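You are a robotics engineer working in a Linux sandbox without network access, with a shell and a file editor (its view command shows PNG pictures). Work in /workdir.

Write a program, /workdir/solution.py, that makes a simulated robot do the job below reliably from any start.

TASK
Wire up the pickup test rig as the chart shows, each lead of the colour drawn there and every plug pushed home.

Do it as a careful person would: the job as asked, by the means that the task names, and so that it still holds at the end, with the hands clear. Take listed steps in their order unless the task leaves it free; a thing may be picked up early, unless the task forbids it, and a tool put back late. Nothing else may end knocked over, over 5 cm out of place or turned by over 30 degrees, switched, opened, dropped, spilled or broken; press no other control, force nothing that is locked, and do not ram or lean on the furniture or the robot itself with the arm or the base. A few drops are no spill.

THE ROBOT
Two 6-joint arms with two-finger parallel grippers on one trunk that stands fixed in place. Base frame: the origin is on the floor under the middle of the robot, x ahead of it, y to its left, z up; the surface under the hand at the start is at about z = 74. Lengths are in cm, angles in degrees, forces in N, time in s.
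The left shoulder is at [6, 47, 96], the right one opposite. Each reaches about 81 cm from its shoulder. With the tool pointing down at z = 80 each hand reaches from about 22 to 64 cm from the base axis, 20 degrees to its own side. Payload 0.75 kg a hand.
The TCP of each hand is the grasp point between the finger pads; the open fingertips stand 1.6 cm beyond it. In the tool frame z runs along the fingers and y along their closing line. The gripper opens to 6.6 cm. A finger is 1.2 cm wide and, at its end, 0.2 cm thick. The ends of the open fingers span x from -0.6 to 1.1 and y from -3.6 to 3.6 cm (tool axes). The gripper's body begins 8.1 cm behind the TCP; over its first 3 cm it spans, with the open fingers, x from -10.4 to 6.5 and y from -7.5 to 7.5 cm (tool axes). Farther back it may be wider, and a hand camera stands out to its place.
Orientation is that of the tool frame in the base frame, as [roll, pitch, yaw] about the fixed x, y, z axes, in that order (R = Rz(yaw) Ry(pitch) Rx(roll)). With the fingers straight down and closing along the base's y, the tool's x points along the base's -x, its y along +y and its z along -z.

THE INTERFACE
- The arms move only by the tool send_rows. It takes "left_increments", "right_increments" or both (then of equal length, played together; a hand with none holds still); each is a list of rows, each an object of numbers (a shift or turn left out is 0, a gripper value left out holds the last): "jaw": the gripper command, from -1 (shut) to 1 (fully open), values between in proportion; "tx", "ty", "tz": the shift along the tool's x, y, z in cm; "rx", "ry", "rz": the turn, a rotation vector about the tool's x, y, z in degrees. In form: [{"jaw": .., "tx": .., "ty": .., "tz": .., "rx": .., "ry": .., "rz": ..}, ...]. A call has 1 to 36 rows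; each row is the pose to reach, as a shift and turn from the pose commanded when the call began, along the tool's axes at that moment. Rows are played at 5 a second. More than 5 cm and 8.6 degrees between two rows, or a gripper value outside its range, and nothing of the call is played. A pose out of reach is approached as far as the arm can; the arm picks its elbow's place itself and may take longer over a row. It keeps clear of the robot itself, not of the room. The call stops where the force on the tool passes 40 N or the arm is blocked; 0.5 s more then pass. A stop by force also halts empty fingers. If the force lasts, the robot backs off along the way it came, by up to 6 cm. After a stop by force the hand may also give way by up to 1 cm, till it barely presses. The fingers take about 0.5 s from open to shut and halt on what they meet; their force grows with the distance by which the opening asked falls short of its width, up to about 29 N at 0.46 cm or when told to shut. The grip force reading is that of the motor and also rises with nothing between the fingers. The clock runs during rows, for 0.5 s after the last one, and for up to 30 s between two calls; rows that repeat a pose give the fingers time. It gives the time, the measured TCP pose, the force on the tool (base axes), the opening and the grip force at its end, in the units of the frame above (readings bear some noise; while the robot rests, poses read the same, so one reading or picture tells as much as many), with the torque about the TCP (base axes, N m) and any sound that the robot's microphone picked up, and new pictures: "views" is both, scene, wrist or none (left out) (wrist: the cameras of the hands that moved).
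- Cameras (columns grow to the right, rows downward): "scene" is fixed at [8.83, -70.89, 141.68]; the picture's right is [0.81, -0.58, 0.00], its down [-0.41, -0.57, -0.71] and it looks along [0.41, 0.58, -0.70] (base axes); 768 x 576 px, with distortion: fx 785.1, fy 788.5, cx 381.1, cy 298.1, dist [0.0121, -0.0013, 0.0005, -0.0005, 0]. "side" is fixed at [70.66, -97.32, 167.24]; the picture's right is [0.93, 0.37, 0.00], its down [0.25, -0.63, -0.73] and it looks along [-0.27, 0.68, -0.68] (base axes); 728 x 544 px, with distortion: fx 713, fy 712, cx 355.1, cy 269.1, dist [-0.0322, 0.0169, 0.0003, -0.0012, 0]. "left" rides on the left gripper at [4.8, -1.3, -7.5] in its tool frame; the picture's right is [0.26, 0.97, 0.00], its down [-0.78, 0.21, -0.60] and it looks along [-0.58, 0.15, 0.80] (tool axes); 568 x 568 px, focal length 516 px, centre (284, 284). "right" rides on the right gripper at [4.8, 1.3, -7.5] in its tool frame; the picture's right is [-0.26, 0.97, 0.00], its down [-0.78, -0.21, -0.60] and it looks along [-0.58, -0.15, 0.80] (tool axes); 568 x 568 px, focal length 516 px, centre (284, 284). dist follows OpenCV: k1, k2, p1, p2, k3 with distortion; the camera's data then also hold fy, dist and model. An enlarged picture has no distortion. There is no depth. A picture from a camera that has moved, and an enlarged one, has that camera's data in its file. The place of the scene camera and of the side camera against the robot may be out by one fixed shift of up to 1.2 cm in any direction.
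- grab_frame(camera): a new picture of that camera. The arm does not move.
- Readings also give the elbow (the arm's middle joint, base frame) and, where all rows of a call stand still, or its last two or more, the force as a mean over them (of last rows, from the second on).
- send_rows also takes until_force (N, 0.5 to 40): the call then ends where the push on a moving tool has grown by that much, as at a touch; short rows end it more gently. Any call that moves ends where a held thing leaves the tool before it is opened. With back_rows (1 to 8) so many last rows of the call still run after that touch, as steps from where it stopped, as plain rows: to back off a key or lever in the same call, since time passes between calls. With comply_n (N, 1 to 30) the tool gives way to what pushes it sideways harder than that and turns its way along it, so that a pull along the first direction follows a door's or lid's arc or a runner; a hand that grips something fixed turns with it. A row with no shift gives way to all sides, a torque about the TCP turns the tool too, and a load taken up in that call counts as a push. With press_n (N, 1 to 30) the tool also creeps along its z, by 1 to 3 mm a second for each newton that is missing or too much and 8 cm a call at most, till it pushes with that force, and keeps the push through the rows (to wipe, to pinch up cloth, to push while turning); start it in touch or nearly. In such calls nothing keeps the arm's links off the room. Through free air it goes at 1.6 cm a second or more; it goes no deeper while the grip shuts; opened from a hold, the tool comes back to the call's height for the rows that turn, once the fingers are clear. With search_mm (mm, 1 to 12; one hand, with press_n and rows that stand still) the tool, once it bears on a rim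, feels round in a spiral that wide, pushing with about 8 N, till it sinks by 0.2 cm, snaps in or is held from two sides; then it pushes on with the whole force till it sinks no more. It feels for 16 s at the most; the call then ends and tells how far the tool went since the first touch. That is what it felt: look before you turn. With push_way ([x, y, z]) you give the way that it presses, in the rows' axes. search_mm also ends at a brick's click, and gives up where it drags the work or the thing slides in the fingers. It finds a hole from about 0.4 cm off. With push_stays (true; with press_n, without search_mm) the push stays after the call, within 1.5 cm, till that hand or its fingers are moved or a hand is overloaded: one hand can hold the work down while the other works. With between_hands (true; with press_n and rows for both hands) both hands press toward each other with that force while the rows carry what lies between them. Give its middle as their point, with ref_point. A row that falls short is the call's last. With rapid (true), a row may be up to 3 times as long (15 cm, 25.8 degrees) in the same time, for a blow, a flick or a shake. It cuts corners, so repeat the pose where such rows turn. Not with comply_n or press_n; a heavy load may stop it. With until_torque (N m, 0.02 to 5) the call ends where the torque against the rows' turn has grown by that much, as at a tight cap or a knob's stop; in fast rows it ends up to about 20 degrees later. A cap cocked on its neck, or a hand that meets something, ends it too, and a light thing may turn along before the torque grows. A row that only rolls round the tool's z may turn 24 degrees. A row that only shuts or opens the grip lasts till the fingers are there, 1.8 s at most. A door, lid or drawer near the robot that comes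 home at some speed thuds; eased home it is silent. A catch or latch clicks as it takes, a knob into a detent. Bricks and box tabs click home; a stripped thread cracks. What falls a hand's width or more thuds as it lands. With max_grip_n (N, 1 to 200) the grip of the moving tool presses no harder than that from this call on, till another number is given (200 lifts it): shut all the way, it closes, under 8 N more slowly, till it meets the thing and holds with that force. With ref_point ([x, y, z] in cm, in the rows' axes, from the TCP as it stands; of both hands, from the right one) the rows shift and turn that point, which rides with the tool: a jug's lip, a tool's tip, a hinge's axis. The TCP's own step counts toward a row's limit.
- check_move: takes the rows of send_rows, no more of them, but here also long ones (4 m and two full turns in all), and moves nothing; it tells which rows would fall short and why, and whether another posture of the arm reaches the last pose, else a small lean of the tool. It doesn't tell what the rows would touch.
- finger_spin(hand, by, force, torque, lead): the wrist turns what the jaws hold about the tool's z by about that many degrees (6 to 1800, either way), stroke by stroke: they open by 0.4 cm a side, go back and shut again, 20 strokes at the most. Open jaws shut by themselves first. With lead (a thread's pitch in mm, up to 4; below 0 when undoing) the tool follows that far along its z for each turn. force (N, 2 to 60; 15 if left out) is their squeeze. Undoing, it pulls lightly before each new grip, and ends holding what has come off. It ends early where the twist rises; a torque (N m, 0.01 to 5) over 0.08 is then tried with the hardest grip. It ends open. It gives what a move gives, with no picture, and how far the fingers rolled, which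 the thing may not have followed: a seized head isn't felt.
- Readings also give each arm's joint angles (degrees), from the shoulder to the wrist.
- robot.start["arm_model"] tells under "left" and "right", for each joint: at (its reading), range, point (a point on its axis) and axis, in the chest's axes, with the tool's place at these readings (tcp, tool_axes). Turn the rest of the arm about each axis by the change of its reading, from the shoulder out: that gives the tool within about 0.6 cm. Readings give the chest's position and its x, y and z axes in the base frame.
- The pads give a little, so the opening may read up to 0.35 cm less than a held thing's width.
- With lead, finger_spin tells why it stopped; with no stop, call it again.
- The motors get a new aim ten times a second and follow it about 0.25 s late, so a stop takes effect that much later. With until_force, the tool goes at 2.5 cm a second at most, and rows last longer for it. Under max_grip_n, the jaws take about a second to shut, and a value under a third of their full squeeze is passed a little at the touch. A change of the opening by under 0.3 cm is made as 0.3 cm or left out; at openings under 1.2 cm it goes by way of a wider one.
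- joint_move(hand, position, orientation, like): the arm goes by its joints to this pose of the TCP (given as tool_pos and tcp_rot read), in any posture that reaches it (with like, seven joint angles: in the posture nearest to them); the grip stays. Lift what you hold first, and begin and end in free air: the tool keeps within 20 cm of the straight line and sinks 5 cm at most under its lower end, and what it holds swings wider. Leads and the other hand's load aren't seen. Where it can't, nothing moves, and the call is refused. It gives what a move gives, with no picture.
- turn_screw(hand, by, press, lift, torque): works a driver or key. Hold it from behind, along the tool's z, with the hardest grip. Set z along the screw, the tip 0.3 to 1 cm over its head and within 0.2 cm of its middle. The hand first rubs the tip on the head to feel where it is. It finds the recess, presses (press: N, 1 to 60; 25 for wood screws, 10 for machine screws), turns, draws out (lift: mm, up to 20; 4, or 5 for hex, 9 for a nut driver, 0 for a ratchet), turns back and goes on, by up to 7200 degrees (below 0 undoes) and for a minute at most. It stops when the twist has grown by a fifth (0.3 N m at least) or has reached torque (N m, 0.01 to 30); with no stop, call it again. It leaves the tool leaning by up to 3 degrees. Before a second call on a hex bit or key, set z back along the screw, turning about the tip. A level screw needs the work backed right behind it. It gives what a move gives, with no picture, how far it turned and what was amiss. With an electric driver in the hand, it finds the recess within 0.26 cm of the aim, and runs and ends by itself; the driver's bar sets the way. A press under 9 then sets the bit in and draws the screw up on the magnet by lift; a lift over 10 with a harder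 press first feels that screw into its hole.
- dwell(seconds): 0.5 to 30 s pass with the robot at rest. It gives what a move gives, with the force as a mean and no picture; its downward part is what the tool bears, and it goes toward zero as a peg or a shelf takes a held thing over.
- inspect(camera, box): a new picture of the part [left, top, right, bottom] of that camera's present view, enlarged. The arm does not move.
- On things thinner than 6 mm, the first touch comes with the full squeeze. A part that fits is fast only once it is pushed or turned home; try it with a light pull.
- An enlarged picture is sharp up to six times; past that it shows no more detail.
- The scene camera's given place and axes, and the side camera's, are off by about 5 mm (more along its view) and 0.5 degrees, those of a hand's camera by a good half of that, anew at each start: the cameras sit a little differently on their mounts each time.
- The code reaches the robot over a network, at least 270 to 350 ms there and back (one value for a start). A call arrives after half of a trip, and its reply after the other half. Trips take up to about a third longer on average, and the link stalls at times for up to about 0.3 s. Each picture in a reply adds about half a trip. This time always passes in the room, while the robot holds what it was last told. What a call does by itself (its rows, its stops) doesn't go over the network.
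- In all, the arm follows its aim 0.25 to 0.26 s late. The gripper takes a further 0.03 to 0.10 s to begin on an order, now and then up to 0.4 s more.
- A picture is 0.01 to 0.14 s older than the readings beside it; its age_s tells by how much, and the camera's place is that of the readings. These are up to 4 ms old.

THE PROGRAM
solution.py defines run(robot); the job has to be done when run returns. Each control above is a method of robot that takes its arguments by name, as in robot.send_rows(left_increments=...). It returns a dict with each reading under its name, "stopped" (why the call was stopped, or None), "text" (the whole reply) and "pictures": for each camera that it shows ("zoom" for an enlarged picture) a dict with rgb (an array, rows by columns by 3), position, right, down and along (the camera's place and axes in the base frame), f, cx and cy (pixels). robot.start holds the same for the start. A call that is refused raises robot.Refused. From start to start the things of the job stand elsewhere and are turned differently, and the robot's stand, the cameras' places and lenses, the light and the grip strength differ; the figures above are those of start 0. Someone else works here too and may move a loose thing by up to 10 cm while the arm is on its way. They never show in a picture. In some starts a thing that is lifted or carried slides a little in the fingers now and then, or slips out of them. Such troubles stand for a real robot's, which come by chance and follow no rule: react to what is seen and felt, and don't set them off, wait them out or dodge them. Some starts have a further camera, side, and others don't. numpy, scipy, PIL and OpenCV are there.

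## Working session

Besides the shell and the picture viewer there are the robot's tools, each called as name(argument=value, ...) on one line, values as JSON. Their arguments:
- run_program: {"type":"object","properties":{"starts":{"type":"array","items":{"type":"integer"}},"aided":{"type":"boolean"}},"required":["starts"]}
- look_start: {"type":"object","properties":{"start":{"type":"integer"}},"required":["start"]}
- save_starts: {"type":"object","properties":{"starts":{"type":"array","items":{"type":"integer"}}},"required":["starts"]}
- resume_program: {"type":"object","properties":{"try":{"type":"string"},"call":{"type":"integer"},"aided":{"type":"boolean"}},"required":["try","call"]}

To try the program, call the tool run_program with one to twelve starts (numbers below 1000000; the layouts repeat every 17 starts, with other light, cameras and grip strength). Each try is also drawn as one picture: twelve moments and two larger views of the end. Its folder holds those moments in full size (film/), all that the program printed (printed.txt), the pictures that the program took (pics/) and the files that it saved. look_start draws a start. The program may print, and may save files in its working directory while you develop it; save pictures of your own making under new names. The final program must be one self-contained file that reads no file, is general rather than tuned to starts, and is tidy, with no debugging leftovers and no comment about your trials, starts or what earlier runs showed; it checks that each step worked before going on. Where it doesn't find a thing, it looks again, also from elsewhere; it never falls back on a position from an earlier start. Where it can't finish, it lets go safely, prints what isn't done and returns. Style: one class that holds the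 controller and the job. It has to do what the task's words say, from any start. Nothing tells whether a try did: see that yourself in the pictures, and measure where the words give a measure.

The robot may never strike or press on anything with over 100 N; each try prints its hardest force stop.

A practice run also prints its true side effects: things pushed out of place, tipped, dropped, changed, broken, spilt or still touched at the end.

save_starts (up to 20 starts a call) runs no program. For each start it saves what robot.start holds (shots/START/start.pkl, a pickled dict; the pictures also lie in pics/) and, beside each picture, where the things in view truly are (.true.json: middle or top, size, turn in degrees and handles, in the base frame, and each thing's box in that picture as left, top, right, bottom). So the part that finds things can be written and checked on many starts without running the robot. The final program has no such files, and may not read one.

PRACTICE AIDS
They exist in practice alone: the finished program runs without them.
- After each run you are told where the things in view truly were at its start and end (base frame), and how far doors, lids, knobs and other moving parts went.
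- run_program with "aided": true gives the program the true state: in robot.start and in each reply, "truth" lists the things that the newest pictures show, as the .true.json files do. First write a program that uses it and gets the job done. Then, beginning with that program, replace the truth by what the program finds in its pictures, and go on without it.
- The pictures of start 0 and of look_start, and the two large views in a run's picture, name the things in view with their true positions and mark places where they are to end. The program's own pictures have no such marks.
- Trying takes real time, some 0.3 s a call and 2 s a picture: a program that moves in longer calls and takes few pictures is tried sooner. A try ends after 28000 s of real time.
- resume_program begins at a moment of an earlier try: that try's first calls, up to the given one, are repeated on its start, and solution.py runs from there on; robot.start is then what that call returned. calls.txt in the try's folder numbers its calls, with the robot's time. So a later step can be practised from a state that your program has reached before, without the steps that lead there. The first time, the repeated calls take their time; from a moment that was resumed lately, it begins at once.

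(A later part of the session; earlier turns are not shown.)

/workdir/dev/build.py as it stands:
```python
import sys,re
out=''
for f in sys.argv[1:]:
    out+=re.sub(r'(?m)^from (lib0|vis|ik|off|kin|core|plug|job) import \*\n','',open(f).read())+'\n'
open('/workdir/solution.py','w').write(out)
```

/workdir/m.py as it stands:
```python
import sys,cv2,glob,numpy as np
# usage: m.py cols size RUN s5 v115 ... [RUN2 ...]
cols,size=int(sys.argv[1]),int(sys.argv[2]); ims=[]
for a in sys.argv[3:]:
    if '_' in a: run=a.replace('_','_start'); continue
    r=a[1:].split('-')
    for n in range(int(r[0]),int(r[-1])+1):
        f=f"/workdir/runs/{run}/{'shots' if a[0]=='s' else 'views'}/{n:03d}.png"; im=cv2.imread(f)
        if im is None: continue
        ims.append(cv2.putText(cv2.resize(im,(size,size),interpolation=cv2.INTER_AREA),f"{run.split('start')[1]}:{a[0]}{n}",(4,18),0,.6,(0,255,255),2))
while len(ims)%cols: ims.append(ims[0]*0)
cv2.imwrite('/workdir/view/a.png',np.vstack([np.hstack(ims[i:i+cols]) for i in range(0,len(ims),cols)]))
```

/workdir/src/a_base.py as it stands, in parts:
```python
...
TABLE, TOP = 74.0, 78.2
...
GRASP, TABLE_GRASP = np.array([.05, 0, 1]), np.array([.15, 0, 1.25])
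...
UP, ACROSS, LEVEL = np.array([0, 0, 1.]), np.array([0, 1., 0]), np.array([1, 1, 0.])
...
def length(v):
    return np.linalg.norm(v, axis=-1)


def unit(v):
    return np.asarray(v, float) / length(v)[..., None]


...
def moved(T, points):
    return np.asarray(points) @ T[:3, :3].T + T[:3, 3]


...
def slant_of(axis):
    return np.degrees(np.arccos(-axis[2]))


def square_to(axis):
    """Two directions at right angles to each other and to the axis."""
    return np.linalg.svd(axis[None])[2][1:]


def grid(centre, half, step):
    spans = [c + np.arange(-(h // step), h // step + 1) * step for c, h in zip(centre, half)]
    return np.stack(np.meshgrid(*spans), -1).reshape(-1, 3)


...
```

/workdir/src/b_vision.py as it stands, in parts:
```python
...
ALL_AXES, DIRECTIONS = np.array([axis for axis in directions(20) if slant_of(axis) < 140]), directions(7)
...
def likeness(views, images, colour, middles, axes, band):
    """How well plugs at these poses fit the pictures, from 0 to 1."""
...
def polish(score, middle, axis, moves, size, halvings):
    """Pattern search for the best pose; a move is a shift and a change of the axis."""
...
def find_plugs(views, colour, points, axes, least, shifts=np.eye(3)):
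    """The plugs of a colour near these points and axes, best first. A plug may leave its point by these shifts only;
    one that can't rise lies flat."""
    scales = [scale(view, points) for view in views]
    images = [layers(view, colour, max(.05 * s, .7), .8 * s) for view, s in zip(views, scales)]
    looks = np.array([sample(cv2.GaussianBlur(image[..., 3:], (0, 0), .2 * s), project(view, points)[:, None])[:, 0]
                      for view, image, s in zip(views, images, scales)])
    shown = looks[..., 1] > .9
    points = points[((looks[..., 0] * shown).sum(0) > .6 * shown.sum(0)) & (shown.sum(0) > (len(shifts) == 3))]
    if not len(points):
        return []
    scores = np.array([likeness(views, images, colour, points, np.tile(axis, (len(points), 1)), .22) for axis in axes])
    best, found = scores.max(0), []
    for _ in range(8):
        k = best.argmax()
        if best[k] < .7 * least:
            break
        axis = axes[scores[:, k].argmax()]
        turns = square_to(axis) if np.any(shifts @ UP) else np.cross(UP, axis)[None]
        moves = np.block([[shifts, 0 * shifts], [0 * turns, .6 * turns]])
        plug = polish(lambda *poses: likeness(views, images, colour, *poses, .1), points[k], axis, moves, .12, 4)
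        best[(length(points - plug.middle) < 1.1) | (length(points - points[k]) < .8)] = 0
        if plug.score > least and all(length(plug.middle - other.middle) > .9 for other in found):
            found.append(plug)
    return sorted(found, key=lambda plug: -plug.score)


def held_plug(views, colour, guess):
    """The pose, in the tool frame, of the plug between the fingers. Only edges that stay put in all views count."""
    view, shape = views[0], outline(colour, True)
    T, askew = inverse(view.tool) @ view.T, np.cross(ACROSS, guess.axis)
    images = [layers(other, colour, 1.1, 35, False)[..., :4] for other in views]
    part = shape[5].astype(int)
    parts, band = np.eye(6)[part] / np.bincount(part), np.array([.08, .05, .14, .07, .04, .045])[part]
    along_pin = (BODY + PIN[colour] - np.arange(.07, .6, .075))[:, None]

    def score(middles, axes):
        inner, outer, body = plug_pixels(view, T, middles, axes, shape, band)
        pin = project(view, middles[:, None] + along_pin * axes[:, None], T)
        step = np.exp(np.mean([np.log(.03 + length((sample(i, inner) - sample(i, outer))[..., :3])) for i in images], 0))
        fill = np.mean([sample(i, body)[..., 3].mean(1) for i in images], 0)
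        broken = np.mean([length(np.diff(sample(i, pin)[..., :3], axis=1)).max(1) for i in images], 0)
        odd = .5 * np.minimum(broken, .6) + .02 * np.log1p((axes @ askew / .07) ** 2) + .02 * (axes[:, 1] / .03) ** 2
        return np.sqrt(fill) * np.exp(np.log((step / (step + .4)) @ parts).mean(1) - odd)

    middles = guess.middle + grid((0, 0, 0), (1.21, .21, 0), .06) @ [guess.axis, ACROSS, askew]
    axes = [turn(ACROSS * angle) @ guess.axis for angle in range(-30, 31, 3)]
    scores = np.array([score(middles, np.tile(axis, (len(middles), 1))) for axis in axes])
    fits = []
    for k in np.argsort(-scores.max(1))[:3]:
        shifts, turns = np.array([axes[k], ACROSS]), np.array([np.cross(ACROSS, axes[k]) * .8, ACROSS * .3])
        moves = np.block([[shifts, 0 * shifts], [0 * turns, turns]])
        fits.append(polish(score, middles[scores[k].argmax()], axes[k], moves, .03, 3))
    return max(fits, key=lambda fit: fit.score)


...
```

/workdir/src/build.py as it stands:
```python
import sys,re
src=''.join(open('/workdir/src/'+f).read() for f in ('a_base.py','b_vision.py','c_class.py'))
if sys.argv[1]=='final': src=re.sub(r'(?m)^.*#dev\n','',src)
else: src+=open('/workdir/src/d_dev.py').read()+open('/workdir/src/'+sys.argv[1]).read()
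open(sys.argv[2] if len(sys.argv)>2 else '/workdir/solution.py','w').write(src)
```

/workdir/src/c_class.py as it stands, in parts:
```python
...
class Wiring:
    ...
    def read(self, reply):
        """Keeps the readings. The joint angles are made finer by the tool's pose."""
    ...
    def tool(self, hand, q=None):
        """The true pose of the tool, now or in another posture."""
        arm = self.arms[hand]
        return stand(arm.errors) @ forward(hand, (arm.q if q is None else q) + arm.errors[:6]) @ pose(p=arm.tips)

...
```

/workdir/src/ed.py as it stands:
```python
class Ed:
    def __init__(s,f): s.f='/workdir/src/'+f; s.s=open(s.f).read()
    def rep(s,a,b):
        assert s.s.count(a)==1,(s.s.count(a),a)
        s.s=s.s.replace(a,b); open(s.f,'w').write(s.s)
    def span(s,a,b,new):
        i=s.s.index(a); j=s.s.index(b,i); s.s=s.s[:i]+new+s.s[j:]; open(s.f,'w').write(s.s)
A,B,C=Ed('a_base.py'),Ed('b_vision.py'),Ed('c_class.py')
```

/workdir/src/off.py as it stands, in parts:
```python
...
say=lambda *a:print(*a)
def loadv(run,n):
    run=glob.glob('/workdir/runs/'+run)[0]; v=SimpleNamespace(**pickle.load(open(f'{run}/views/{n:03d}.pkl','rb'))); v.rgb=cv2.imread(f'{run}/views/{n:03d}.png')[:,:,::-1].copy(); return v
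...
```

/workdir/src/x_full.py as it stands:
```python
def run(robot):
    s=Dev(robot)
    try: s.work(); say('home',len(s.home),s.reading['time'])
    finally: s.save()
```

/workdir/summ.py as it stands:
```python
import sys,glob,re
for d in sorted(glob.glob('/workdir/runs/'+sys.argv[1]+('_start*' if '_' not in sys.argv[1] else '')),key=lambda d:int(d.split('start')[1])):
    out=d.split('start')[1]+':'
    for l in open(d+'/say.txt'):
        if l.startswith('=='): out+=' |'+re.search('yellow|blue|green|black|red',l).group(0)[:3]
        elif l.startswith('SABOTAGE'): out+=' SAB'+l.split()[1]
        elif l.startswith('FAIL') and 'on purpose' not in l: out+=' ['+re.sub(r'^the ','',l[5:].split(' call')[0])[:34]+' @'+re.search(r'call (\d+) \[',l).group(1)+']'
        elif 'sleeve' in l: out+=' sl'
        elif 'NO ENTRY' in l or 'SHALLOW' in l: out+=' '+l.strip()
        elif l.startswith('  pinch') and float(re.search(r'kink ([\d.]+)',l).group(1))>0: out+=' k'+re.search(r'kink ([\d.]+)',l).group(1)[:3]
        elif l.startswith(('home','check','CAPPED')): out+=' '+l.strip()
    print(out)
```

run_program(starts=[2,19,36,53,0,1,4,8,14,5], aided=true)

```text
start 2: the program ran to its end; ended at 277 s after 99 calls; force stops 0; side effects: none; picture: runs/040_start2/film.png
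truly, at the start (base frame, cm): blue lead middle [68.8, 31.9, 74.3]; blue plug middle [71.7, 22.8, 74.6], turned 141.0 degrees; blue plug middle [67.7, 22.4, 74.6], turned 52.0 degrees; yellow lead middle [55.7, 32.6, 74.3]; yellow plug middle [56.8, 22.6, 74.6], turned 35.0 degrees; yellow plug middle [52.3, 24.2, 74.6], turned 132.0 degrees; red lead middle [48.3, 30.3, 74.3]; red plug middle [49.7, 21.4, 74.6], turned 144.0 degrees; red plug middle [45.6, 21.1, 74.6], turned 31.0 degrees; black lead middle [34.4, 31.6, 74.3]; black plug middle [37.0, 22.3, 74.6], turned 142.0 degrees; black plug middle [33.0, 22.1, 74.6], turned 123.0 degrees; green lead middle [61.6, -37.1, 74.3]; green plug middle [62.3, -27.6, 74.6], turned 56.0 degrees; green plug middle [58.4, -28.2, 74.6], turned 144.0 degrees; black lead middle [50.8, -34.9, 74.3]
truly, at the end (base frame, cm): blue lead middle [68.8, 31.9, 74.3]; blue plug middle [71.7, 22.8, 74.6], turned 141.0 degrees; blue plug middle [67.7, 22.4, 74.6], turned 52.0 degrees; yellow lead middle [56.8, 0.9, 86.3]; yellow plug middle [61.7, -1.5, 79.3], turned -25.0 degrees; yellow plug middle [51.1, -2.7, 79.3], turned 108.0 degrees; red lead middle [48.3, 30.3, 74.3]; red plug middle [49.7, 21.4, 74.6], turned 142.0 degrees; red plug middle [45.6, 21.1, 74.6], turned 37.0 degrees; black lead middle [34.4, 31.6, 74.3]; black plug middle [37.0, 22.3, 74.6], turned 142.0 degrees; black plug middle [33.0, 22.1, 74.6], turned 123.0 degrees; green lead middle [61.6, -37.1, 74.3]; green plug middle [62.3, -27.6, 74.6], turned 56.0 degrees; green plug middle [58.4, -28.2, 74.6], turned 144.0 degrees; black lead middle [50.8, -34.9, 74.3]

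start 19: the program ran to its end; ended at 306 s after 120 calls; force stops 0; side effects: none; picture: runs/040_start19/film.png
truly, at the start (base frame, cm): blue lead middle [68.8, 31.9, 74.3]; blue plug middle [71.7, 22.8, 74.6], turned 141.0 degrees; blue plug middle [67.7, 22.4, 74.6], turned 52.0 degrees; yellow lead middle [55.7, 32.6, 74.3]; yellow plug middle [56.8, 22.6, 74.6], turned 35.0 degrees; yellow plug middle [52.3, 24.2, 74.6], turned 132.0 degrees; red lead middle [48.3, 30.3, 74.3]; red plug middle [49.7, 21.4, 74.6], turned 144.0 degrees; red plug middle [45.6, 21.1, 74.6], turned 31.0 degrees; black lead middle [34.4, 31.6, 74.3]; black plug middle [37.0, 22.3, 74.6], turned 142.0 degrees; black plug middle [33.0, 22.1, 74.6], turned 123.0 degrees; green lead middle [61.6, -37.1, 74.3]; green plug middle [62.3, -27.6, 74.6], turned 56.0 degrees; green plug middle [58.4, -28.2, 74.6], turned 144.0 degrees; black lead middle [50.8, -34.9, 74.3]
truly, at the end (base frame, cm): blue lead middle [68.8, 31.9, 74.3]; blue plug middle [71.7, 22.8, 74.6], turned 141.0 degrees; blue plug middle [67.7, 22.4, 74.6], turned 52.0 degrees; yellow lead middle [56.8, 0.8, 86.5]; yellow plug middle [61.7, -1.5, 79.4], turned -23.0 degrees; yellow plug middle [51.1, -2.7, 79.3], turned 107.0 degrees; red lead middle [48.3, 30.3, 74.3]; red plug middle [49.7, 21.4, 74.6], turned 145.0 degrees; red plug middle [45.6, 21.1, 74.6], turned 34.0 degrees; black lead middle [34.4, 31.6, 74.3]; black plug middle [37.0, 22.3, 74.6], turned 142.0 degrees; black plug middle [33.0, 22.1, 74.6], turned 123.0 degrees; green lead middle [61.6, -37.1, 74.3]; green plug middle [62.3, -27.6, 74.6], turned 56.0 degrees; green plug middle [58.4, -28.2, 74.6], turned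 144.0 degrees; black lead middle [50.8, -34.9, 74.3]

start 36: the program ran to its end; ended at 266 s after 97 calls; force stops 0; side effects: none; picture: runs/040_start36/film.png
truly, at the start (base frame, cm): blue lead middle [68.8, 31.9, 74.3]; blue plug middle [71.7, 22.8, 74.6], turned 141.0 degrees; blue plug middle [67.7, 22.4, 74.6], turned 52.0 degrees; yellow lead middle [55.7, 32.6, 74.3]; yellow plug middle [56.8, 22.6, 74.6], turned 35.0 degrees; yellow plug middle [52.3, 24.2, 74.6], turned 132.0 degrees; red lead middle [48.3, 30.3, 74.3]; red plug middle [49.7, 21.4, 74.6], turned 144.0 degrees; red plug middle [45.6, 21.1, 74.6], turned 31.0 degrees; black lead middle [34.4, 31.6, 74.3]; black plug middle [37.0, 22.3, 74.6], turned 142.0 degrees; black plug middle [33.0, 22.1, 74.6], turned 123.0 degrees; green lead middle [61.6, -37.1, 74.3]; green plug middle [62.3, -27.6, 74.6], turned 56.0 degrees; green plug middle [58.4, -28.2, 74.6], turned 144.0 degrees; black lead middle [50.8, -34.9, 74.3]
truly, at the end (base frame, cm): blue lead middle [68.8, 31.9, 74.3]; blue plug middle [71.7, 22.8, 74.6], turned 141.0 degrees; blue plug middle [67.7, 22.4, 74.6], turned 52.0 degrees; yellow lead middle [56.9, 0.5, 86.7]; yellow plug middle [61.7, -1.5, 79.3], turned -26.0 degrees; yellow plug middle [51.1, -2.7, 79.3], turned 107.0 degrees; red lead middle [48.3, 30.3, 74.3]; red plug middle [49.7, 21.4, 74.6], turned 36.0 degrees; red plug middle [45.6, 21.1, 74.6], turned 42.0 degrees; black lead middle [34.4, 31.6, 74.3]; black plug middle [37.0, 22.3, 74.6], turned 142.0 degrees; black plug middle [33.0, 22.1, 74.6], turned 123.0 degrees; green lead middle [61.6, -37.1, 74.3]; green plug middle [62.3, -27.6, 74.6], turned 56.0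 degrees; green plug middle [58.4, -28.2, 74.6], turned 144.0 degrees; black lead middle [50.8, -34.9, 74.3]

start 53: the program ran to its end; ended at 253 s after 95 calls; force stops 0; side effects: none; picture: runs/040_start53/film.png
truly, at the start (base frame, cm): blue lead middle [68.8, 31.9, 74.3]; blue plug middle [71.6, 22.8, 74.6], turned 141.0 degrees; blue plug middle [67.7, 22.4, 74.6], turned 52.0 degrees; yellow lead middle [55.7, 32.7, 74.3]; yellow plug middle [56.8, 22.7, 74.6], turned 35.0 degrees; yellow plug middle [52.3, 24.2, 74.6], turned 132.0 degrees; red lead middle [48.3, 30.3, 74.3]; red plug middle [49.7, 21.4, 74.6], turned 144.0 degrees; red plug middle [45.6, 21.1, 74.6], turned 31.0 degrees; black lead middle [34.4, 31.6, 74.3]; black plug middle [36.9, 22.4, 74.6], turned 142.0 degrees; black plug middle [33.0, 22.1, 74.6], turned 123.0 degrees; green lead middle [61.7, -37.1, 74.3]; green plug middle [62.3, -27.6, 74.6], turned 56.0 degrees; green plug middle [58.4, -28.2, 74.6], turned 144.0 degrees; black lead middle [50.8, -34.9, 74.3]
truly, at the end (base frame, cm): blue lead middle [68.8, 31.9, 74.3]; blue plug middle [71.6, 22.8, 74.6], turned 141.0 degrees; blue plug middle [67.7, 22.4, 74.6], turned 52.0 degrees; yellow lead middle [56.8, 0.5, 86.7]; yellow plug middle [61.7, -1.5, 79.3], turned -20.0 degrees; yellow plug middle [51.1, -2.7, 79.3], turned 107.0 degrees; red lead middle [48.3, 30.3, 74.3]; red plug middle [49.7, 21.4, 74.6], turned 138.0 degrees; red plug middle [45.6, 21.1, 74.6], turned 31.0 degrees; black lead middle [34.4, 31.6, 74.3]; black plug middle [36.9, 22.4, 74.6], turned 142.0 degrees; black plug middle [33.0, 22.1, 74.6], turned 123.0 degrees; green lead middle [61.7, -37.1, 74.3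]; green plug middle [62.3, -27.6, 74.6], turned 56.0 degrees; green plug middle [58.4, -28.2, 74.6], turned 144.0 degrees; black lead middle [50.8, -34.9, 74.3]

start 0: the program ran to its end; ended at 650 s after 247 calls; force stops 0; side effects: none; picture: runs/040_start0/film.png
truly, at the start (base frame, cm): blue lead middle [56.1, 25.7, 74.3]; blue plug middle [57.3, 16.3, 74.6], turned 131.0 degrees; blue plug middle [53.3, 16.6, 74.6], turned 42.0 degrees; yellow lead middle [49.8, 27.4, 74.3]; yellow plug middle [48.3, 18.0, 74.6], turned 95.0 degrees; yellow plug middle [44.5, 19.4, 74.6], turned 102.0 degrees; red lead middle [38.0, 26.2, 74.3]; red plug middle [38.4, 16.9, 74.6], turned 130.0 degrees; red plug middle [34.5, 17.6, 74.6], turned 126.0 degrees; black lead middle [24.3, 25.5, 74.3]; black plug middle [26.7, 16.2, 74.6], turned 141.0 degrees; black plug middle [22.7, 16.1, 74.6], turned 122.0 degrees; green lead middle [58.6, -40.0, 74.3]; green plug middle [54.9, -31.2, 74.6], turned 82.0 degrees; green plug middle [51.7, -33.5, 74.6], turned 170.0 degrees; black lead middle [44.2, -41.9, 74.3]
truly, at the end (base frame, cm): blue lead middle [56.1, 25.7, 74.3]; blue plug middle [57.3, 16.3, 74.6], turned 131.0 degrees; blue plug middle [53.3, 16.6, 74.6], turned 42.0 degrees; yellow lead middle [46.6, -4.4, 86.4]; yellow plug middle [51.7, -6.5, 79.3], turned -16.0 degrees; yellow plug middle [41.1, -7.7, 79.3], turned 93.0 degrees; red lead middle [38.0, 26.2, 74.3]; red plug middle [38.4, 16.9, 74.6], turned 130.0 degrees; red plug middle [34.5, 17.6, 74.6], turned 126.0 degrees; black lead middle [34.7, -1.2, 85.9]; black plug middle [30.3, 2.1, 79.3], turned 87.0 degrees; black plug middle [30.3, -4.1, 79.3], turned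 86.0 degrees; green lead middle [58.6, -40.0, 74.3]; green plug middle [54.9, -31.2, 74.6], turned 82.0 degrees; green plug middle [51.7, -33.5, 74.6], turned 170.0 degrees; black lead middle [34.1, -11.2, 86.7]

start 1: the program ran to its end; ended at 635 s after 242 calls; force stops 0; side effects: none; picture: runs/040_start1/film.png
truly, at the start (base frame, cm): blue lead middle [57.3, 31.0, 74.3]; blue plug middle [56.3, 21.5, 74.6], turned 118.0 degrees; blue plug middle [52.5, 22.7, 74.6], turned 29.0 degrees; yellow lead middle [43.5, 31.1, 74.3]; yellow plug middle [47.7, 22.5, 74.6], turned 104.0 degrees; yellow plug middle [43.9, 21.6, 74.6], turned 75.0 degrees; red lead middle [40.2, 35.1, 74.4]; red plug middle [40.1, 26.0, 74.6], turned -171.0 degrees; red plug middle [36.0, 26.6, 74.6], turned 161.0 degrees; black lead middle [26.1, 33.8, 74.3]; black plug middle [27.6, 24.3, 74.6], turned 135.0 degrees; black plug middle [23.6, 24.5, 74.6], turned 117.0 degrees; green lead middle [52.3, -34.1, 74.3]; green plug middle [53.3, -24.6, 74.6], turned 54.0 degrees; green plug middle [49.3, -25.0, 74.6], turned 141.0 degrees; black lead middle [39.6, -37.0, 74.3]
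truly, at the end (base frame, cm): blue lead middle [57.3, 31.0, 74.3]; blue plug middle [56.3, 21.5, 74.6], turned 118.0 degrees; blue plug middle [52.5, 22.7, 74.6], turned 29.0 degrees; yellow lead middle [47.6, 0.8, 85.3]; yellow plug middle [51.7, -1.5, 79.3], turned -15.0 degrees; yellow plug middle [41.1, -2.7, 79.3], turned 90.0 degrees; red lead middle [40.1, 35.0, 74.3]; red plug middle [39.6, 25.8, 74.6], turned 128.0 degrees; red plug middle [35.9, 26.7, 74.6], turned 127.0 degrees; black lead middle [35.1, 4.1, 85.1]; black plug middle [30.3, 7.1, 79.3], turned 96.0 degrees; black plug middle [30.3, 0.9, 79.3], turned 90.0 degrees; green lead middle [52.3, -34.1, 74.3]; green plug middle [53.3, -24.6, 74.6], turned 54.0 degrees; green plug middle [49.3, -25.0, 74.6], turned 141.0 degrees; black lead middle [39.6, -37.0, 74.3]

start 4: the program ran to its end; ended at 664 s after 262 calls; force stops 0; side effects: none; picture: runs/040_start4/film.png
truly, at the start (base frame, cm): blue lead middle [54.0, 39.6, 74.3]; blue plug middle [55.3, 30.2, 74.6], turned 132.0 degrees; blue plug middle [51.3, 30.5, 74.6], turned 43.0 degrees; yellow lead middle [44.7, 37.1, 74.3]; yellow plug middle [47.8, 28.1, 74.6], turned 121.0 degrees; yellow plug middle [43.8, 27.6, 74.6], turned 130.0 degrees; red lead middle [35.0, 34.1, 74.3]; red plug middle [38.1, 25.3, 74.6], turned 148.0 degrees; red plug middle [34.1, 24.8, 74.6], turned 143.0 degrees; black lead middle [24.2, 33.9, 74.3]; black plug middle [27.6, 24.9, 74.6], turned 147.0 degrees; black plug middle [23.7, 24.3, 74.6], turned 128.0 degrees; green lead middle [52.7, -28.3, 74.3]; green plug middle [52.7, -18.8, 74.6], turned 60.0 degrees; green plug middle [48.8, -19.6, 74.6], turned 147.0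 degrees; black lead middle [46.7, -28.6, 74.3]
truly, at the end (base frame, cm): blue lead middle [54.0, 39.6, 74.3]; blue plug middle [55.3, 30.2, 74.6], turned 132.0 degrees; blue plug middle [51.3, 30.5, 74.6], turned 43.0 degrees; yellow lead middle [46.8, 6.5, 85.2]; yellow plug middle [51.7, 3.5, 79.3], turned -13.0 degrees; yellow plug middle [41.1, 2.3, 79.3], turned 105.0 degrees; red lead middle [35.0, 34.1, 74.3]; red plug middle [38.1, 25.3, 74.6], turned 148.0 degrees; red plug middle [34.1, 24.8, 74.6], turned 143.0 degrees; black lead middle [35.1, 9.1, 84.8]; black plug middle [30.3, 12.1, 79.3], turned 96.0 degrees; black plug middle [30.3, 5.9, 79.3], turned 95.0 degrees; green lead middle [52.7, -28.3, 74.3]; green plug middle [52.7, -18.8, 74.6], turned 60.0 degrees; green plug middle [48.8, -19.6, 74.6], turned 147.0 degrees; black lead middle [46.7, -28.6, 74.3]

start 8: the program ran to its end; ended at 637 s after 247 calls; force stops 0; side effects: none; picture: runs/040_start8/film.png
truly, at the start (base frame, cm): blue lead middle [56.1, 32.7, 74.3]; blue plug middle [56.0, 23.2, 74.6], turned 123.0 degrees; blue plug middle [52.1, 24.0, 74.6], turned 34.0 degrees; yellow lead middle [45.4, 34.1, 74.3]; yellow plug middle [47.1, 24.7, 74.6], turned 112.0 degrees; yellow plug middle [43.1, 24.8, 74.6], turned 121.0 degrees; red lead middle [36.0, 30.4, 74.3]; red plug middle [38.8, 21.6, 74.6], turned 145.0 degrees; red plug middle [34.8, 21.2, 74.6], turned 141.0 degrees; black lead middle [25.4, 33.2, 74.3]; black plug middle [28.8, 24.3, 74.6], turned 147.0 degrees; black plug middle [24.9, 23.7, 74.6], turned 128.0 degrees; green lead middle [58.6, -32.2, 74.3]; green plug middle [55.0, -23.4, 74.6], turned 82.0 degrees;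 green plug middle [51.7, -25.6, 74.6], turned 170.0 degrees; black lead middle [45.3, -33.5, 74.3]
truly, at the end (base frame, cm): blue lead middle [56.1, 32.7, 74.3]; blue plug middle [56.0, 23.2, 74.6], turned 123.0 degrees; blue plug middle [52.1, 24.0, 74.6], turned 34.0 degrees; yellow lead middle [47.6, 0.2, 86.1]; yellow plug middle [51.7, -1.5, 79.3], turned -17.0 degrees; yellow plug middle [41.1, -2.7, 79.3], turned 91.0 degrees; red lead middle [36.0, 30.4, 74.3]; red plug middle [38.8, 21.6, 74.6], turned 145.0 degrees; red plug middle [34.8, 21.2, 74.6], turned 141.0 degrees; black lead middle [35.0, 4.0, 85.3]; black plug middle [30.3, 7.1, 79.3], turned 90.0 degrees; black plug middle [30.3, 0.9, 79.3], turned 94.0 degrees; green lead middle [58.6, -32.2, 74.3]; green plug middle [55.0, -23.4, 74.6], turned 82.0 degrees; green plug middle [51.7, -25.6, 74.6], turned 170.0 degrees; black lead middle [33.5, -6.1, 87.2]

start 14: the program ran to its end; ended at 666 s after 253 calls; force stops 0; side effects: none; picture: runs/040_start14/film.png
truly, at the start (base frame, cm): blue lead middle [59.1, 29.5, 74.3]; blue plug middle [58.8, 20.0, 74.6], turned 122.0 degrees; blue plug middle [54.9, 20.9, 74.6], turned 33.0 degrees; yellow lead middle [44.6, 33.9, 74.3]; yellow plug middle [46.7, 24.6, 74.6], turned 115.0 degrees; yellow plug middle [42.7, 24.5, 74.6], turned 124.0 degrees; red lead middle [34.6, 34.7, 74.4]; red plug middle [38.8, 26.0, 74.6], turned 26.0 degrees; red plug middle [34.9, 26.0, 74.6], turned 36.0 degrees; black lead middle [30.0, 34.4, 74.4]; black plug middle [31.3, 25.4, 74.6], turned -104.0 degrees; black plug middle [27.6, 24.8, 74.6], turned 153.0 degrees; green lead middle [51.4, -38.6, 74.3]; green plug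 middle [53.8, -29.4, 74.6], turned 46.0 degrees; green plug middle [49.8, -29.3, 74.6], turned 133.0 degrees; black lead middle [35.4, -33.2, 74.3]
truly, at the end (base frame, cm): blue lead middle [59.1, 29.5, 74.3]; blue plug middle [58.8, 20.0, 74.6], turned 122.0 degrees; blue plug middle [54.9, 20.9, 74.6], turned 33.0 degrees; yellow lead middle [47.4, -5.0, 87.3]; yellow plug middle [41.1, -2.7, 79.3], turned 94.0 degrees; yellow plug middle [51.7, -1.5, 79.3], turned 81.0 degrees; red lead middle [36.4, 35.0, 74.3]; red plug middle [39.2, 26.0, 74.6], turned 35.0 degrees; red plug middle [36.3, 26.1, 74.6], turned 161.0 degrees; black lead middle [34.4, 3.9, 81.1]; black plug middle [30.3, 0.9, 79.4], turned 16.0 degrees; black plug middle [30.3, 7.1, 79.3], turned 89.0 degrees; green lead middle [51.4, -38.6, 74.3]; green plug middle [53.8, -29.4, 74.6], turned 46.0 degrees; green plug middle [49.8, -29.3, 74.6], turned 133.0 degrees; black lead middle [35.4, -33.2, 74.3]

start 5: the program ran to its end; ended at 681 s after 260 calls; force stops 0; side effects: none; picture: runs/040_start5/film.png
truly, at the start (base frame, cm): blue lead middle [66.2, 35.0, 74.3]; blue plug middle [66.1, 25.5, 74.6], turned 123.0 degrees; blue plug middle [62.2, 26.4, 74.6], turned 34.0 degrees; yellow lead middle [56.1, 29.5, 74.3]; yellow plug middle [58.6, 20.3, 74.6], turned 121.0 degrees; yellow plug middle [54.6, 20.0, 74.6], turned 128.0 degrees; red lead middle [50.2, 33.9, 74.3]; red plug middle [49.6, 24.6, 74.6], turned 124.0 degrees; red plug middle [45.7, 25.8, 74.6], turned 120.0 degrees; black lead middle [37.7, 34.6, 74.3]; black plug middle [41.5, 25.8, 74.6], turned 149.0 degrees; black plug middle [37.5, 25.1, 74.6], turned 130.0 degrees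; green lead middle [60.8, -36.4, 74.3]; green plug middle [63.2, -27.1, 74.6], turned 45.0 degrees; green plug middle [59.2, -27.0, 74.6], turned 133.0 degrees; black lead middle [48.4, -33.6, 74.3]
truly, at the end (base frame, cm): blue lead middle [66.2, 35.0, 74.3]; blue plug middle [66.1, 25.5, 74.6], turned 123.0 degrees; blue plug middle [62.2, 26.4, 74.6], turned 34.0 degrees; yellow lead middle [57.3, 0.9, 85.8]; yellow plug middle [61.7, -1.5, 79.3], turned -25.0 degrees; yellow plug middle [51.1, -2.7, 79.3], turned 101.0 degrees; red lead middle [50.2, 33.9, 74.3]; red plug middle [49.6, 24.6, 74.6], turned 124.0 degrees; red plug middle [45.7, 25.8, 74.6], turned 120.0 degrees; black lead middle [44.6, 4.8, 81.4]; black plug middle [40.3, 0.9, 79.3], turned 0.0 degrees; black plug middle [40.3, 7.1, 79.3], turned 100.0 degrees; green lead middle [60.8, -36.4, 74.3]; green plug middle [63.2, -27.1, 74.6], turned 45.0 degrees; green plug middle [59.2, -27.0, 74.6], turned 133.0 degrees; black lead middle [43.4, -6.2, 87.4]
black lead: the right hand does not reach that far
black lead: the right hand does not reach that far
```

```bash
cd /workdir; python3 summ.py 040; grep -h "step\|FAIL\|hanging\|take\|==" runs/040_start5/say.txt | cut -c1-150 | sed -n 10,40p; python3 m.py 4 400 040_2 s1-3 040_0 s5-6 s8-9 040_5 s4-8
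```

```text
0: |yel |bla |bla home 14 649.7
1: |yel |bla |bla home 14 635.0
2: |yel home 14 276.5
4: |yel |bla sl sl |bla home 14 664.1
5: |yel |bla [right hand does not reach that far @109] [right hand does not reach that far @120] |bla home 14 680.5
8: |yel |bla |bla home 14 636.4
14: |yel |bla |bla home 14 665.5
19: |yel sl sl home 14 306.1
36: |yel home 14 265.5
53: |yel home 14 253.1
 step black [] [] None None call 87 t 239.9
 step black [] [] None plug call 99 t 274.0
  hanging [42, 43] [([1.43, 0.81, -1.83], [0.05, -0.08, -1. ], 0.77)]
  hanging [44, 45] [([-0.3, -0.25, 0.09], [-0.38, -0.4, -0.83], 0.6)]
FAIL the right hand does not reach that far call 109 [1.08, 3.59]
 step black [] [] None plug call 114 t 321.9
  hanging [46, 47] [([1.32, 0.64, -1.9 ], [0.04, -0.09, -0.99], 0.77), ([0.33, -0.12, -1.64], [-0.48, -0.5, -0.72], 0.48)]
  hanging [48, 49] [([-0.48, -0.39, 0.05], [-0.38, -0.42, -0.82], 0.57)]
FAIL the right hand does not reach that far call 120 [1.08, 3.59]
 step black [] [] None plug call 125 t 357.1
  hanging [50, 51] [([1.3, 0.78, -2.1 ], [0.04, -0.1, -0.99], 0.78), ([0.61, 0.25, -1.8 ], [-0.25, -0.32, -0.91], 0.49)]
  hanging [52, 53] [([-0.02, -0.06, 0. ], [0.03, -0.1, -0.99], 0.75), ([-0.96, -0.78, 0.21], [-0.46, -0.48, -0.75], 0.48)]
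  take -30 1.17 54
 step black [] [] plug plug call 135 t 388.7
 step black ['tone out'] [] None plug call 157 t 437.4
== namespace(colour='black', sockets=('tone in', 'volume out'), side='right', worker='left', helper='right', carried=False, tried=[]) t 484.7
 step black [] [] None None call 180 t 484.7
 step black [] [] None plug call 192 t 520.0
  hanging [70, 71] [([0.51, -1.5, 1.05], [-0.11, -0.01, -0.99], 0.77)]
  hanging [72, 73] [([-0.02, -0.04, -0.02], [-0.09, -0.03, -1. ], 0.76)]
  take -10 1.1 74
 step black [] [] plug plug call 206 t 563.6
 step black ['tone in'] [] None plug call 228 t 614.1
```

View /workdir/view/a.png

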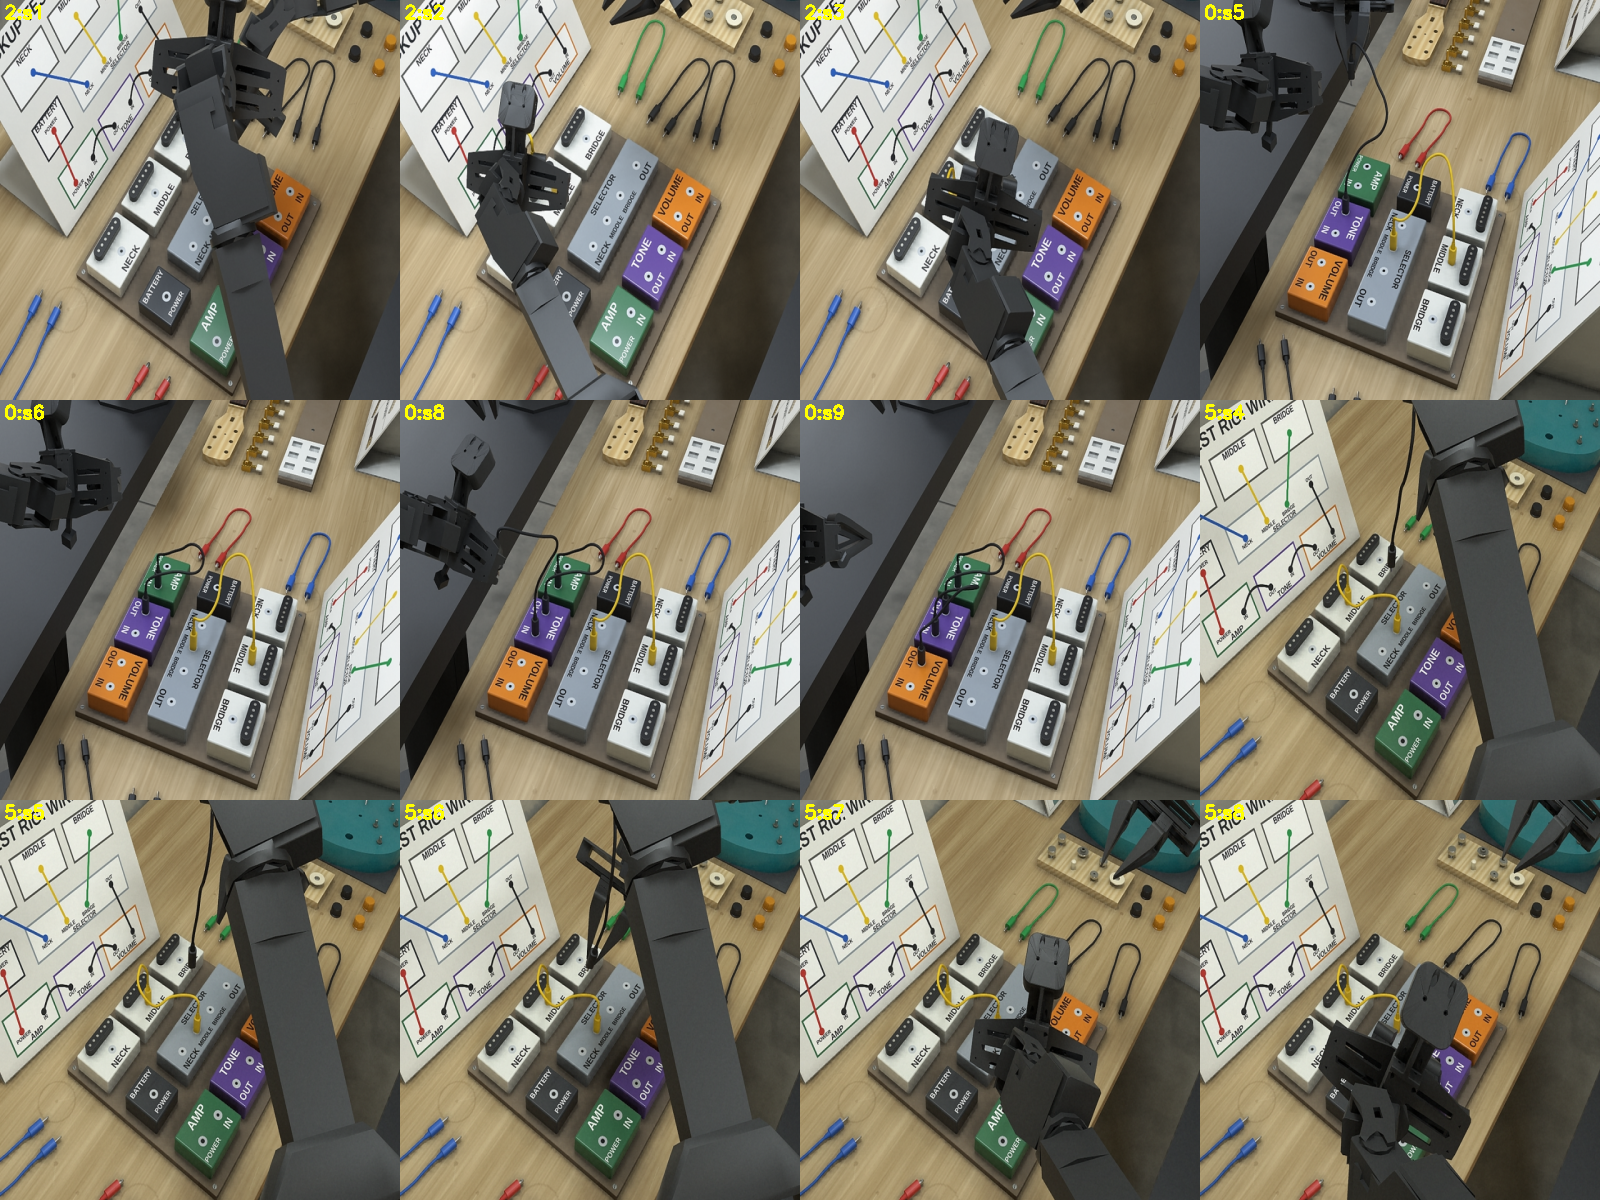

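```bash
cd /workdir; cat src/off.py; python3 m.py 3 500 040_5 v42-45 v48-49
```

```text
import sys,pickle,glob,subprocess
subprocess.run(['python3','/workdir/src/build.py','x_full.py','/tmp/dev.py']); exec(open('/tmp/dev.py').read())
say=lambda *a:print(*a)
def loadv(run,n):
    run=glob.glob('/workdir/runs/'+run)[0]; v=SimpleNamespace(**pickle.load(open(f'{run}/views/{n:03d}.pkl','rb'))); v.rgb=cv2.imread(f'{run}/views/{n:03d}.png')[:,:,::-1].copy(); return v
def savei(im,f='/workdir/view/a.png'): cv2.imwrite(f,np.clip(im,0,255).astype(np.uint8)[:,:,::-1])
```

View /workdir/view/a.png

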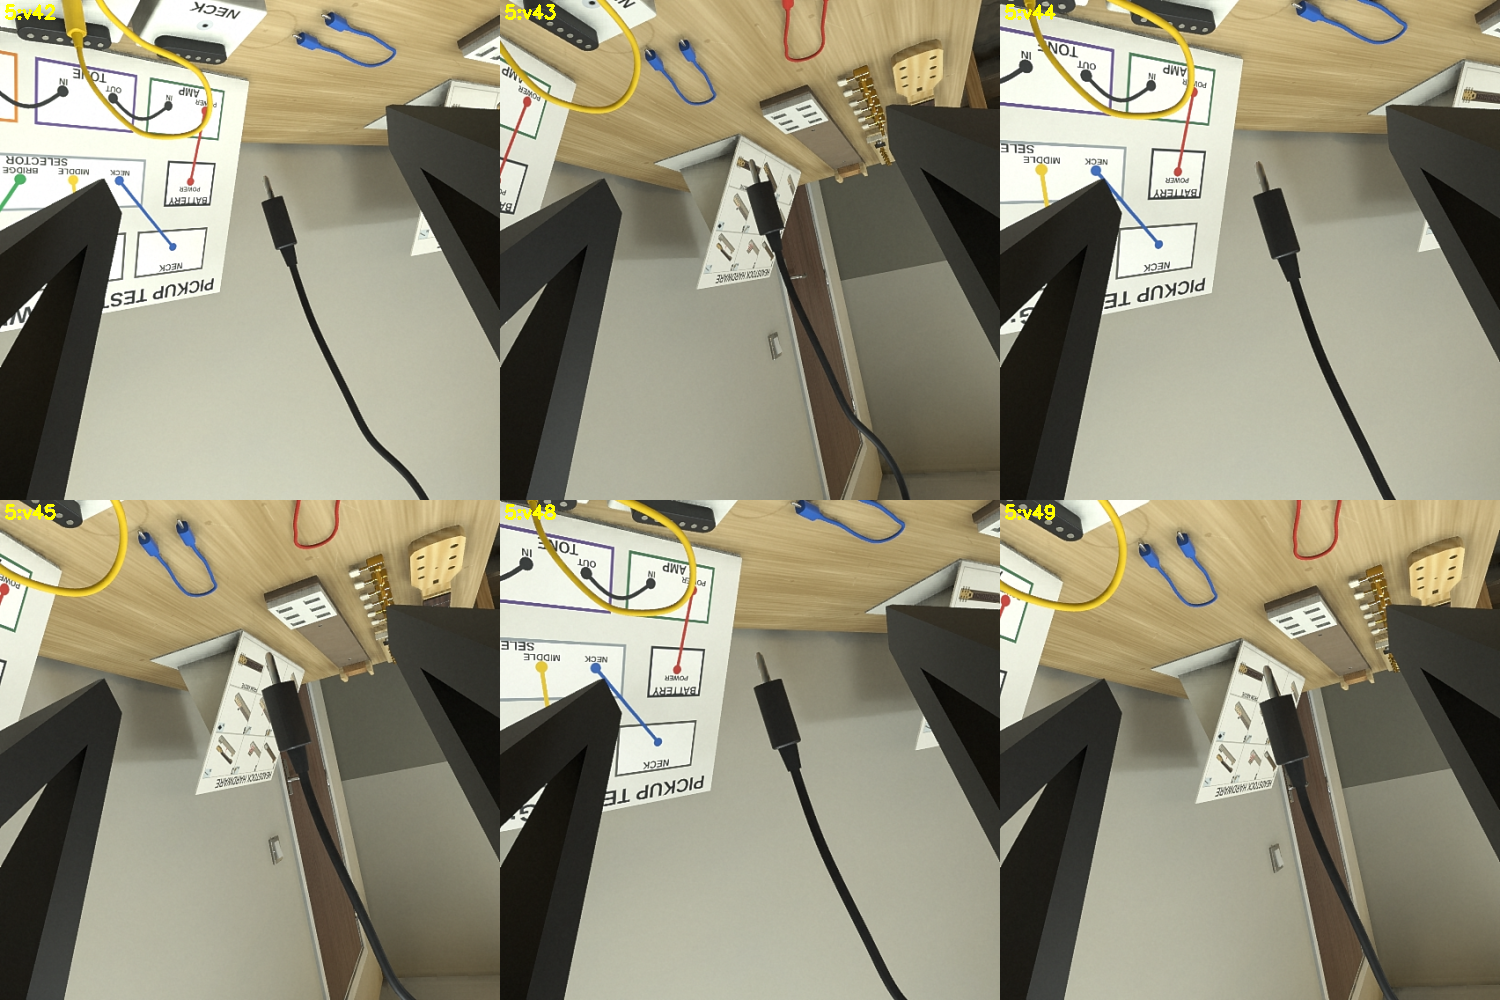

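```bash
cd /workdir/src; cp b_vision.py old/b_vision_v40.py; python3 - <<'E'
from ed import *
B.span("    scores = np.array([likeness(views, images, colour, points, np.tile(axis","def held_plug","""    scores = np.array([likeness(views, images, colour, points, np.tile(axis, (len(points), 1)), .22) for axis in axes])

    def refined(point, axis):
        turns = square_to(axis) if np.any(shifts @ UP) else np.cross(UP, axis)[None]
        moves = np.block([[shifts, 0 * shifts], [0 * turns, .6 * turns]])
        return polish(partial(likeness, views, images, colour, band=.1), point, axis, moves, .12, 4)

    found = []
    for _ in range(8):
        if scores.max() < .7 * least:
            break
        near = length(points - points[scores.max(0).argmax()]) < .8
        fits = [refined(points[(scores[k] * near).argmax()], axes[k]) for k in np.argsort(-scores[:, near].max(1))[:3]]
        plug = max(fits, key=lambda fit: fit.score)
        scores[:, near | (length(points - plug.middle) < 1.1)] = 0
        found.append(plug)
    found.sort(key=lambda plug: -plug.score)
    return [plug for k, plug in enumerate(found)
            if plug.score > least and all(length(plug.middle - better.middle) > .9 for better in found[:k])]


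""")
E
cat > /tmp/hang.py <<'E'
exec(open('/workdir/src/off.py').read())
import re,time
from multiprocessing import Pool
old={}; exec(open('/workdir/src/a_base.py').read()+open('/workdir/src/old/b_vision_v40.py').read(),old)
jobs=[]
for d in sorted(sum([glob.glob(f'/workdir/runs/{r}_start*') for r in sys.argv[1:]],[])):
    for l in open(d+'/say.txt'):
        if l.startswith('=='): col=re.search('yellow|blue|green|black|red',l).group(0)
        if l.startswith('  hanging'): jobs.append((d.split('/')[-1],col,[int(x) for x in re.search(r'\[(\d+), (\d+)\]',l).groups()]))
def f(j):
    cv2.setNumThreads(1)
    run,col,ns=j; vs=[loadv(run,n) for n in ns]
    P=[moved(v.tool,GRASP) for v in vs]; D=[unit(v.tool[:3,2]*LEVEL) for v in vs]
    t=np.linalg.lstsq(np.c_[D[0],-D[1]],P[1]-P[0],rcond=None)[0]; aim=P[0]+D[0]*t[0]; spread=3 if t.mean()<10.5 else 6
    pts=grid(aim,(spread+1,spread+1,spread),.3); pts=pts[pts[:,2]>TOP+3]
    axes=[-UP]+[a for a in ALL_AXES if 20<slant_of(a)<100]; out=[]
    for fn in (old['find_plugs'],find_plugs):
        t0=time.process_time(); r=fn(vs,col,pts,axes,.45); out.append((r[0] if r else None,time.process_time()-t0))
    return j,out
with Pool(8) as p: res=p.map(f,jobs,1)
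print(len(res),np.mean([[o[0][1],o[1][1]] for _,o in res],0),np.max([[o[0][1],o[1][1]] for _,o in res],0))
for j,((a,_),(b,_)) in res:
    if (a is None)!=(b is None) or (a and (length(a.middle-b.middle)>.15 or length(a.axis-b.axis)>.1)):
        print(j,a and (round(a.score,2),a.axis),b and (round(b.score,2),b.axis),a and b and round(length(a.middle-b.middle),2))
E
nproc; export OMP_NUM_THREADS=1 OPENBLAS_NUM_THREADS=1; time python3 /tmp/hang.py 040 037 038
```

```text
2
Still running in the background as job /tmp/bash_jobs.1000/ec9d417b37fe (pid 11681).
```

```bash
cd /workdir; grep -c "  hanging" runs/0{37,38,40}_start*/say.txt | awk -F: '{s+=$2} END {print s}'; ps aux | grep hang.py | head -12; free -m
```

```text
274
agent    12069  0.0  0.0   4320  2676 ?        S    04:18   0:00 grep hang.py
               total        used        free      shared  buff/cache   available
Mem:            3984         846        2053          13        1380        3137
Swap:              0           0           0
```

```bash
cat /tmp/bash_jobs.1000/ec9d417b37fe/stdout /tmp/bash_jobs.1000/ec9d417b37fe/stderr | cut -c1-200
```

```text
2
274 [3.45 7.92] [ 4.91 11.59]
('037_start41', 'black', [140, 141]) (np.float64(0.56), array([ 0.51,  0.1 , -0.85])) (np.float64(0.63), array([-0.21, -0.51, -0.83])) 0.25
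('037_start41', 'black', [142, 143]) (np.float64(0.67), array([-0.29, -0.56, -0.77])) (np.float64(0.67), array([-0.19, -0.52, -0.83])) 0.25
('037_start46', 'black', [136, 137]) (np.float64(0.7), array([-0.12,  0.04, -0.99])) (np.float64(0.7), array([-0.12,  0.05, -0.99])) 0.21
('037_start49', 'black', [101, 102]) (np.float64(0.55), array([-0.61, -0.44, -0.66])) (np.float64(0.7), array([-0.13,  0.06, -0.99])) 0.45
('037_start53', 'black', [118, 119]) (np.float64(0.62), array([-0.35,  0.38, -0.86])) (np.float64(0.73), array([ 0.19,  0.02, -0.98])) 0.69
('037_start56', 'black', [97, 98]) (np.float64(0.59), array([ 0.42,  0.44, -0.79])) (np.float64(0.67), array([-0.07,  0.03, -1.  ])) 0.46
('038_start53', 'black', [22, 23]) (np.float64(0.7), array([-0.09,  0.06, -0.99])) (np.float64(0.7), array([-0.17, -0.01, -0.99])) 0.25
('040_start1', 'black', [42, 43]) (np.float64(0.57), array([-0.55, -0.43, -0.71])) (np.float64(0.68), array([-0.11,  0.01, -0.99])) 0.26
('040_start5', 'black', [48, 49]) (np.float64(0.57), array([-0.38, -0.42, -0.82])) (np.float64(0.76), array([ 0.06, -0.08, -1.  ])) 0.57

real	26m37.491s
user	51m53.661s
sys	0m9.229s
```

```bash
cd /workdir/src; python3 - <<'E'
from ed import *
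B.rep("""        fits = [refined(points[(scores[k] * near).argmax()], axes[k]) for k in np.argsort(-scores[:, near].max(1))[:3]]
        plug = max(fits, key=lambda fit: fit.score)
""","""        starts = {0, *np.argsort(-scores[:, near].max(1))[:3]}
        plug = max((refined(points[(scores[k] * near).argmax()], axes[k]) for k in starts), key=lambda fit: fit.score)
""")
B.rep('''    """The plugs of a colour near these points and axes, best first. A plug may leave its point by these shifts only;
    one that can't rise lies flat."""''','''    """The plugs of a colour near these points and axes, best first. The first axis is always tried. A plug may leave
    its point by these shifts only; one that can't rise lies flat."""''')
E
python3 build.py x_full.py
```

```text
(no output)
```

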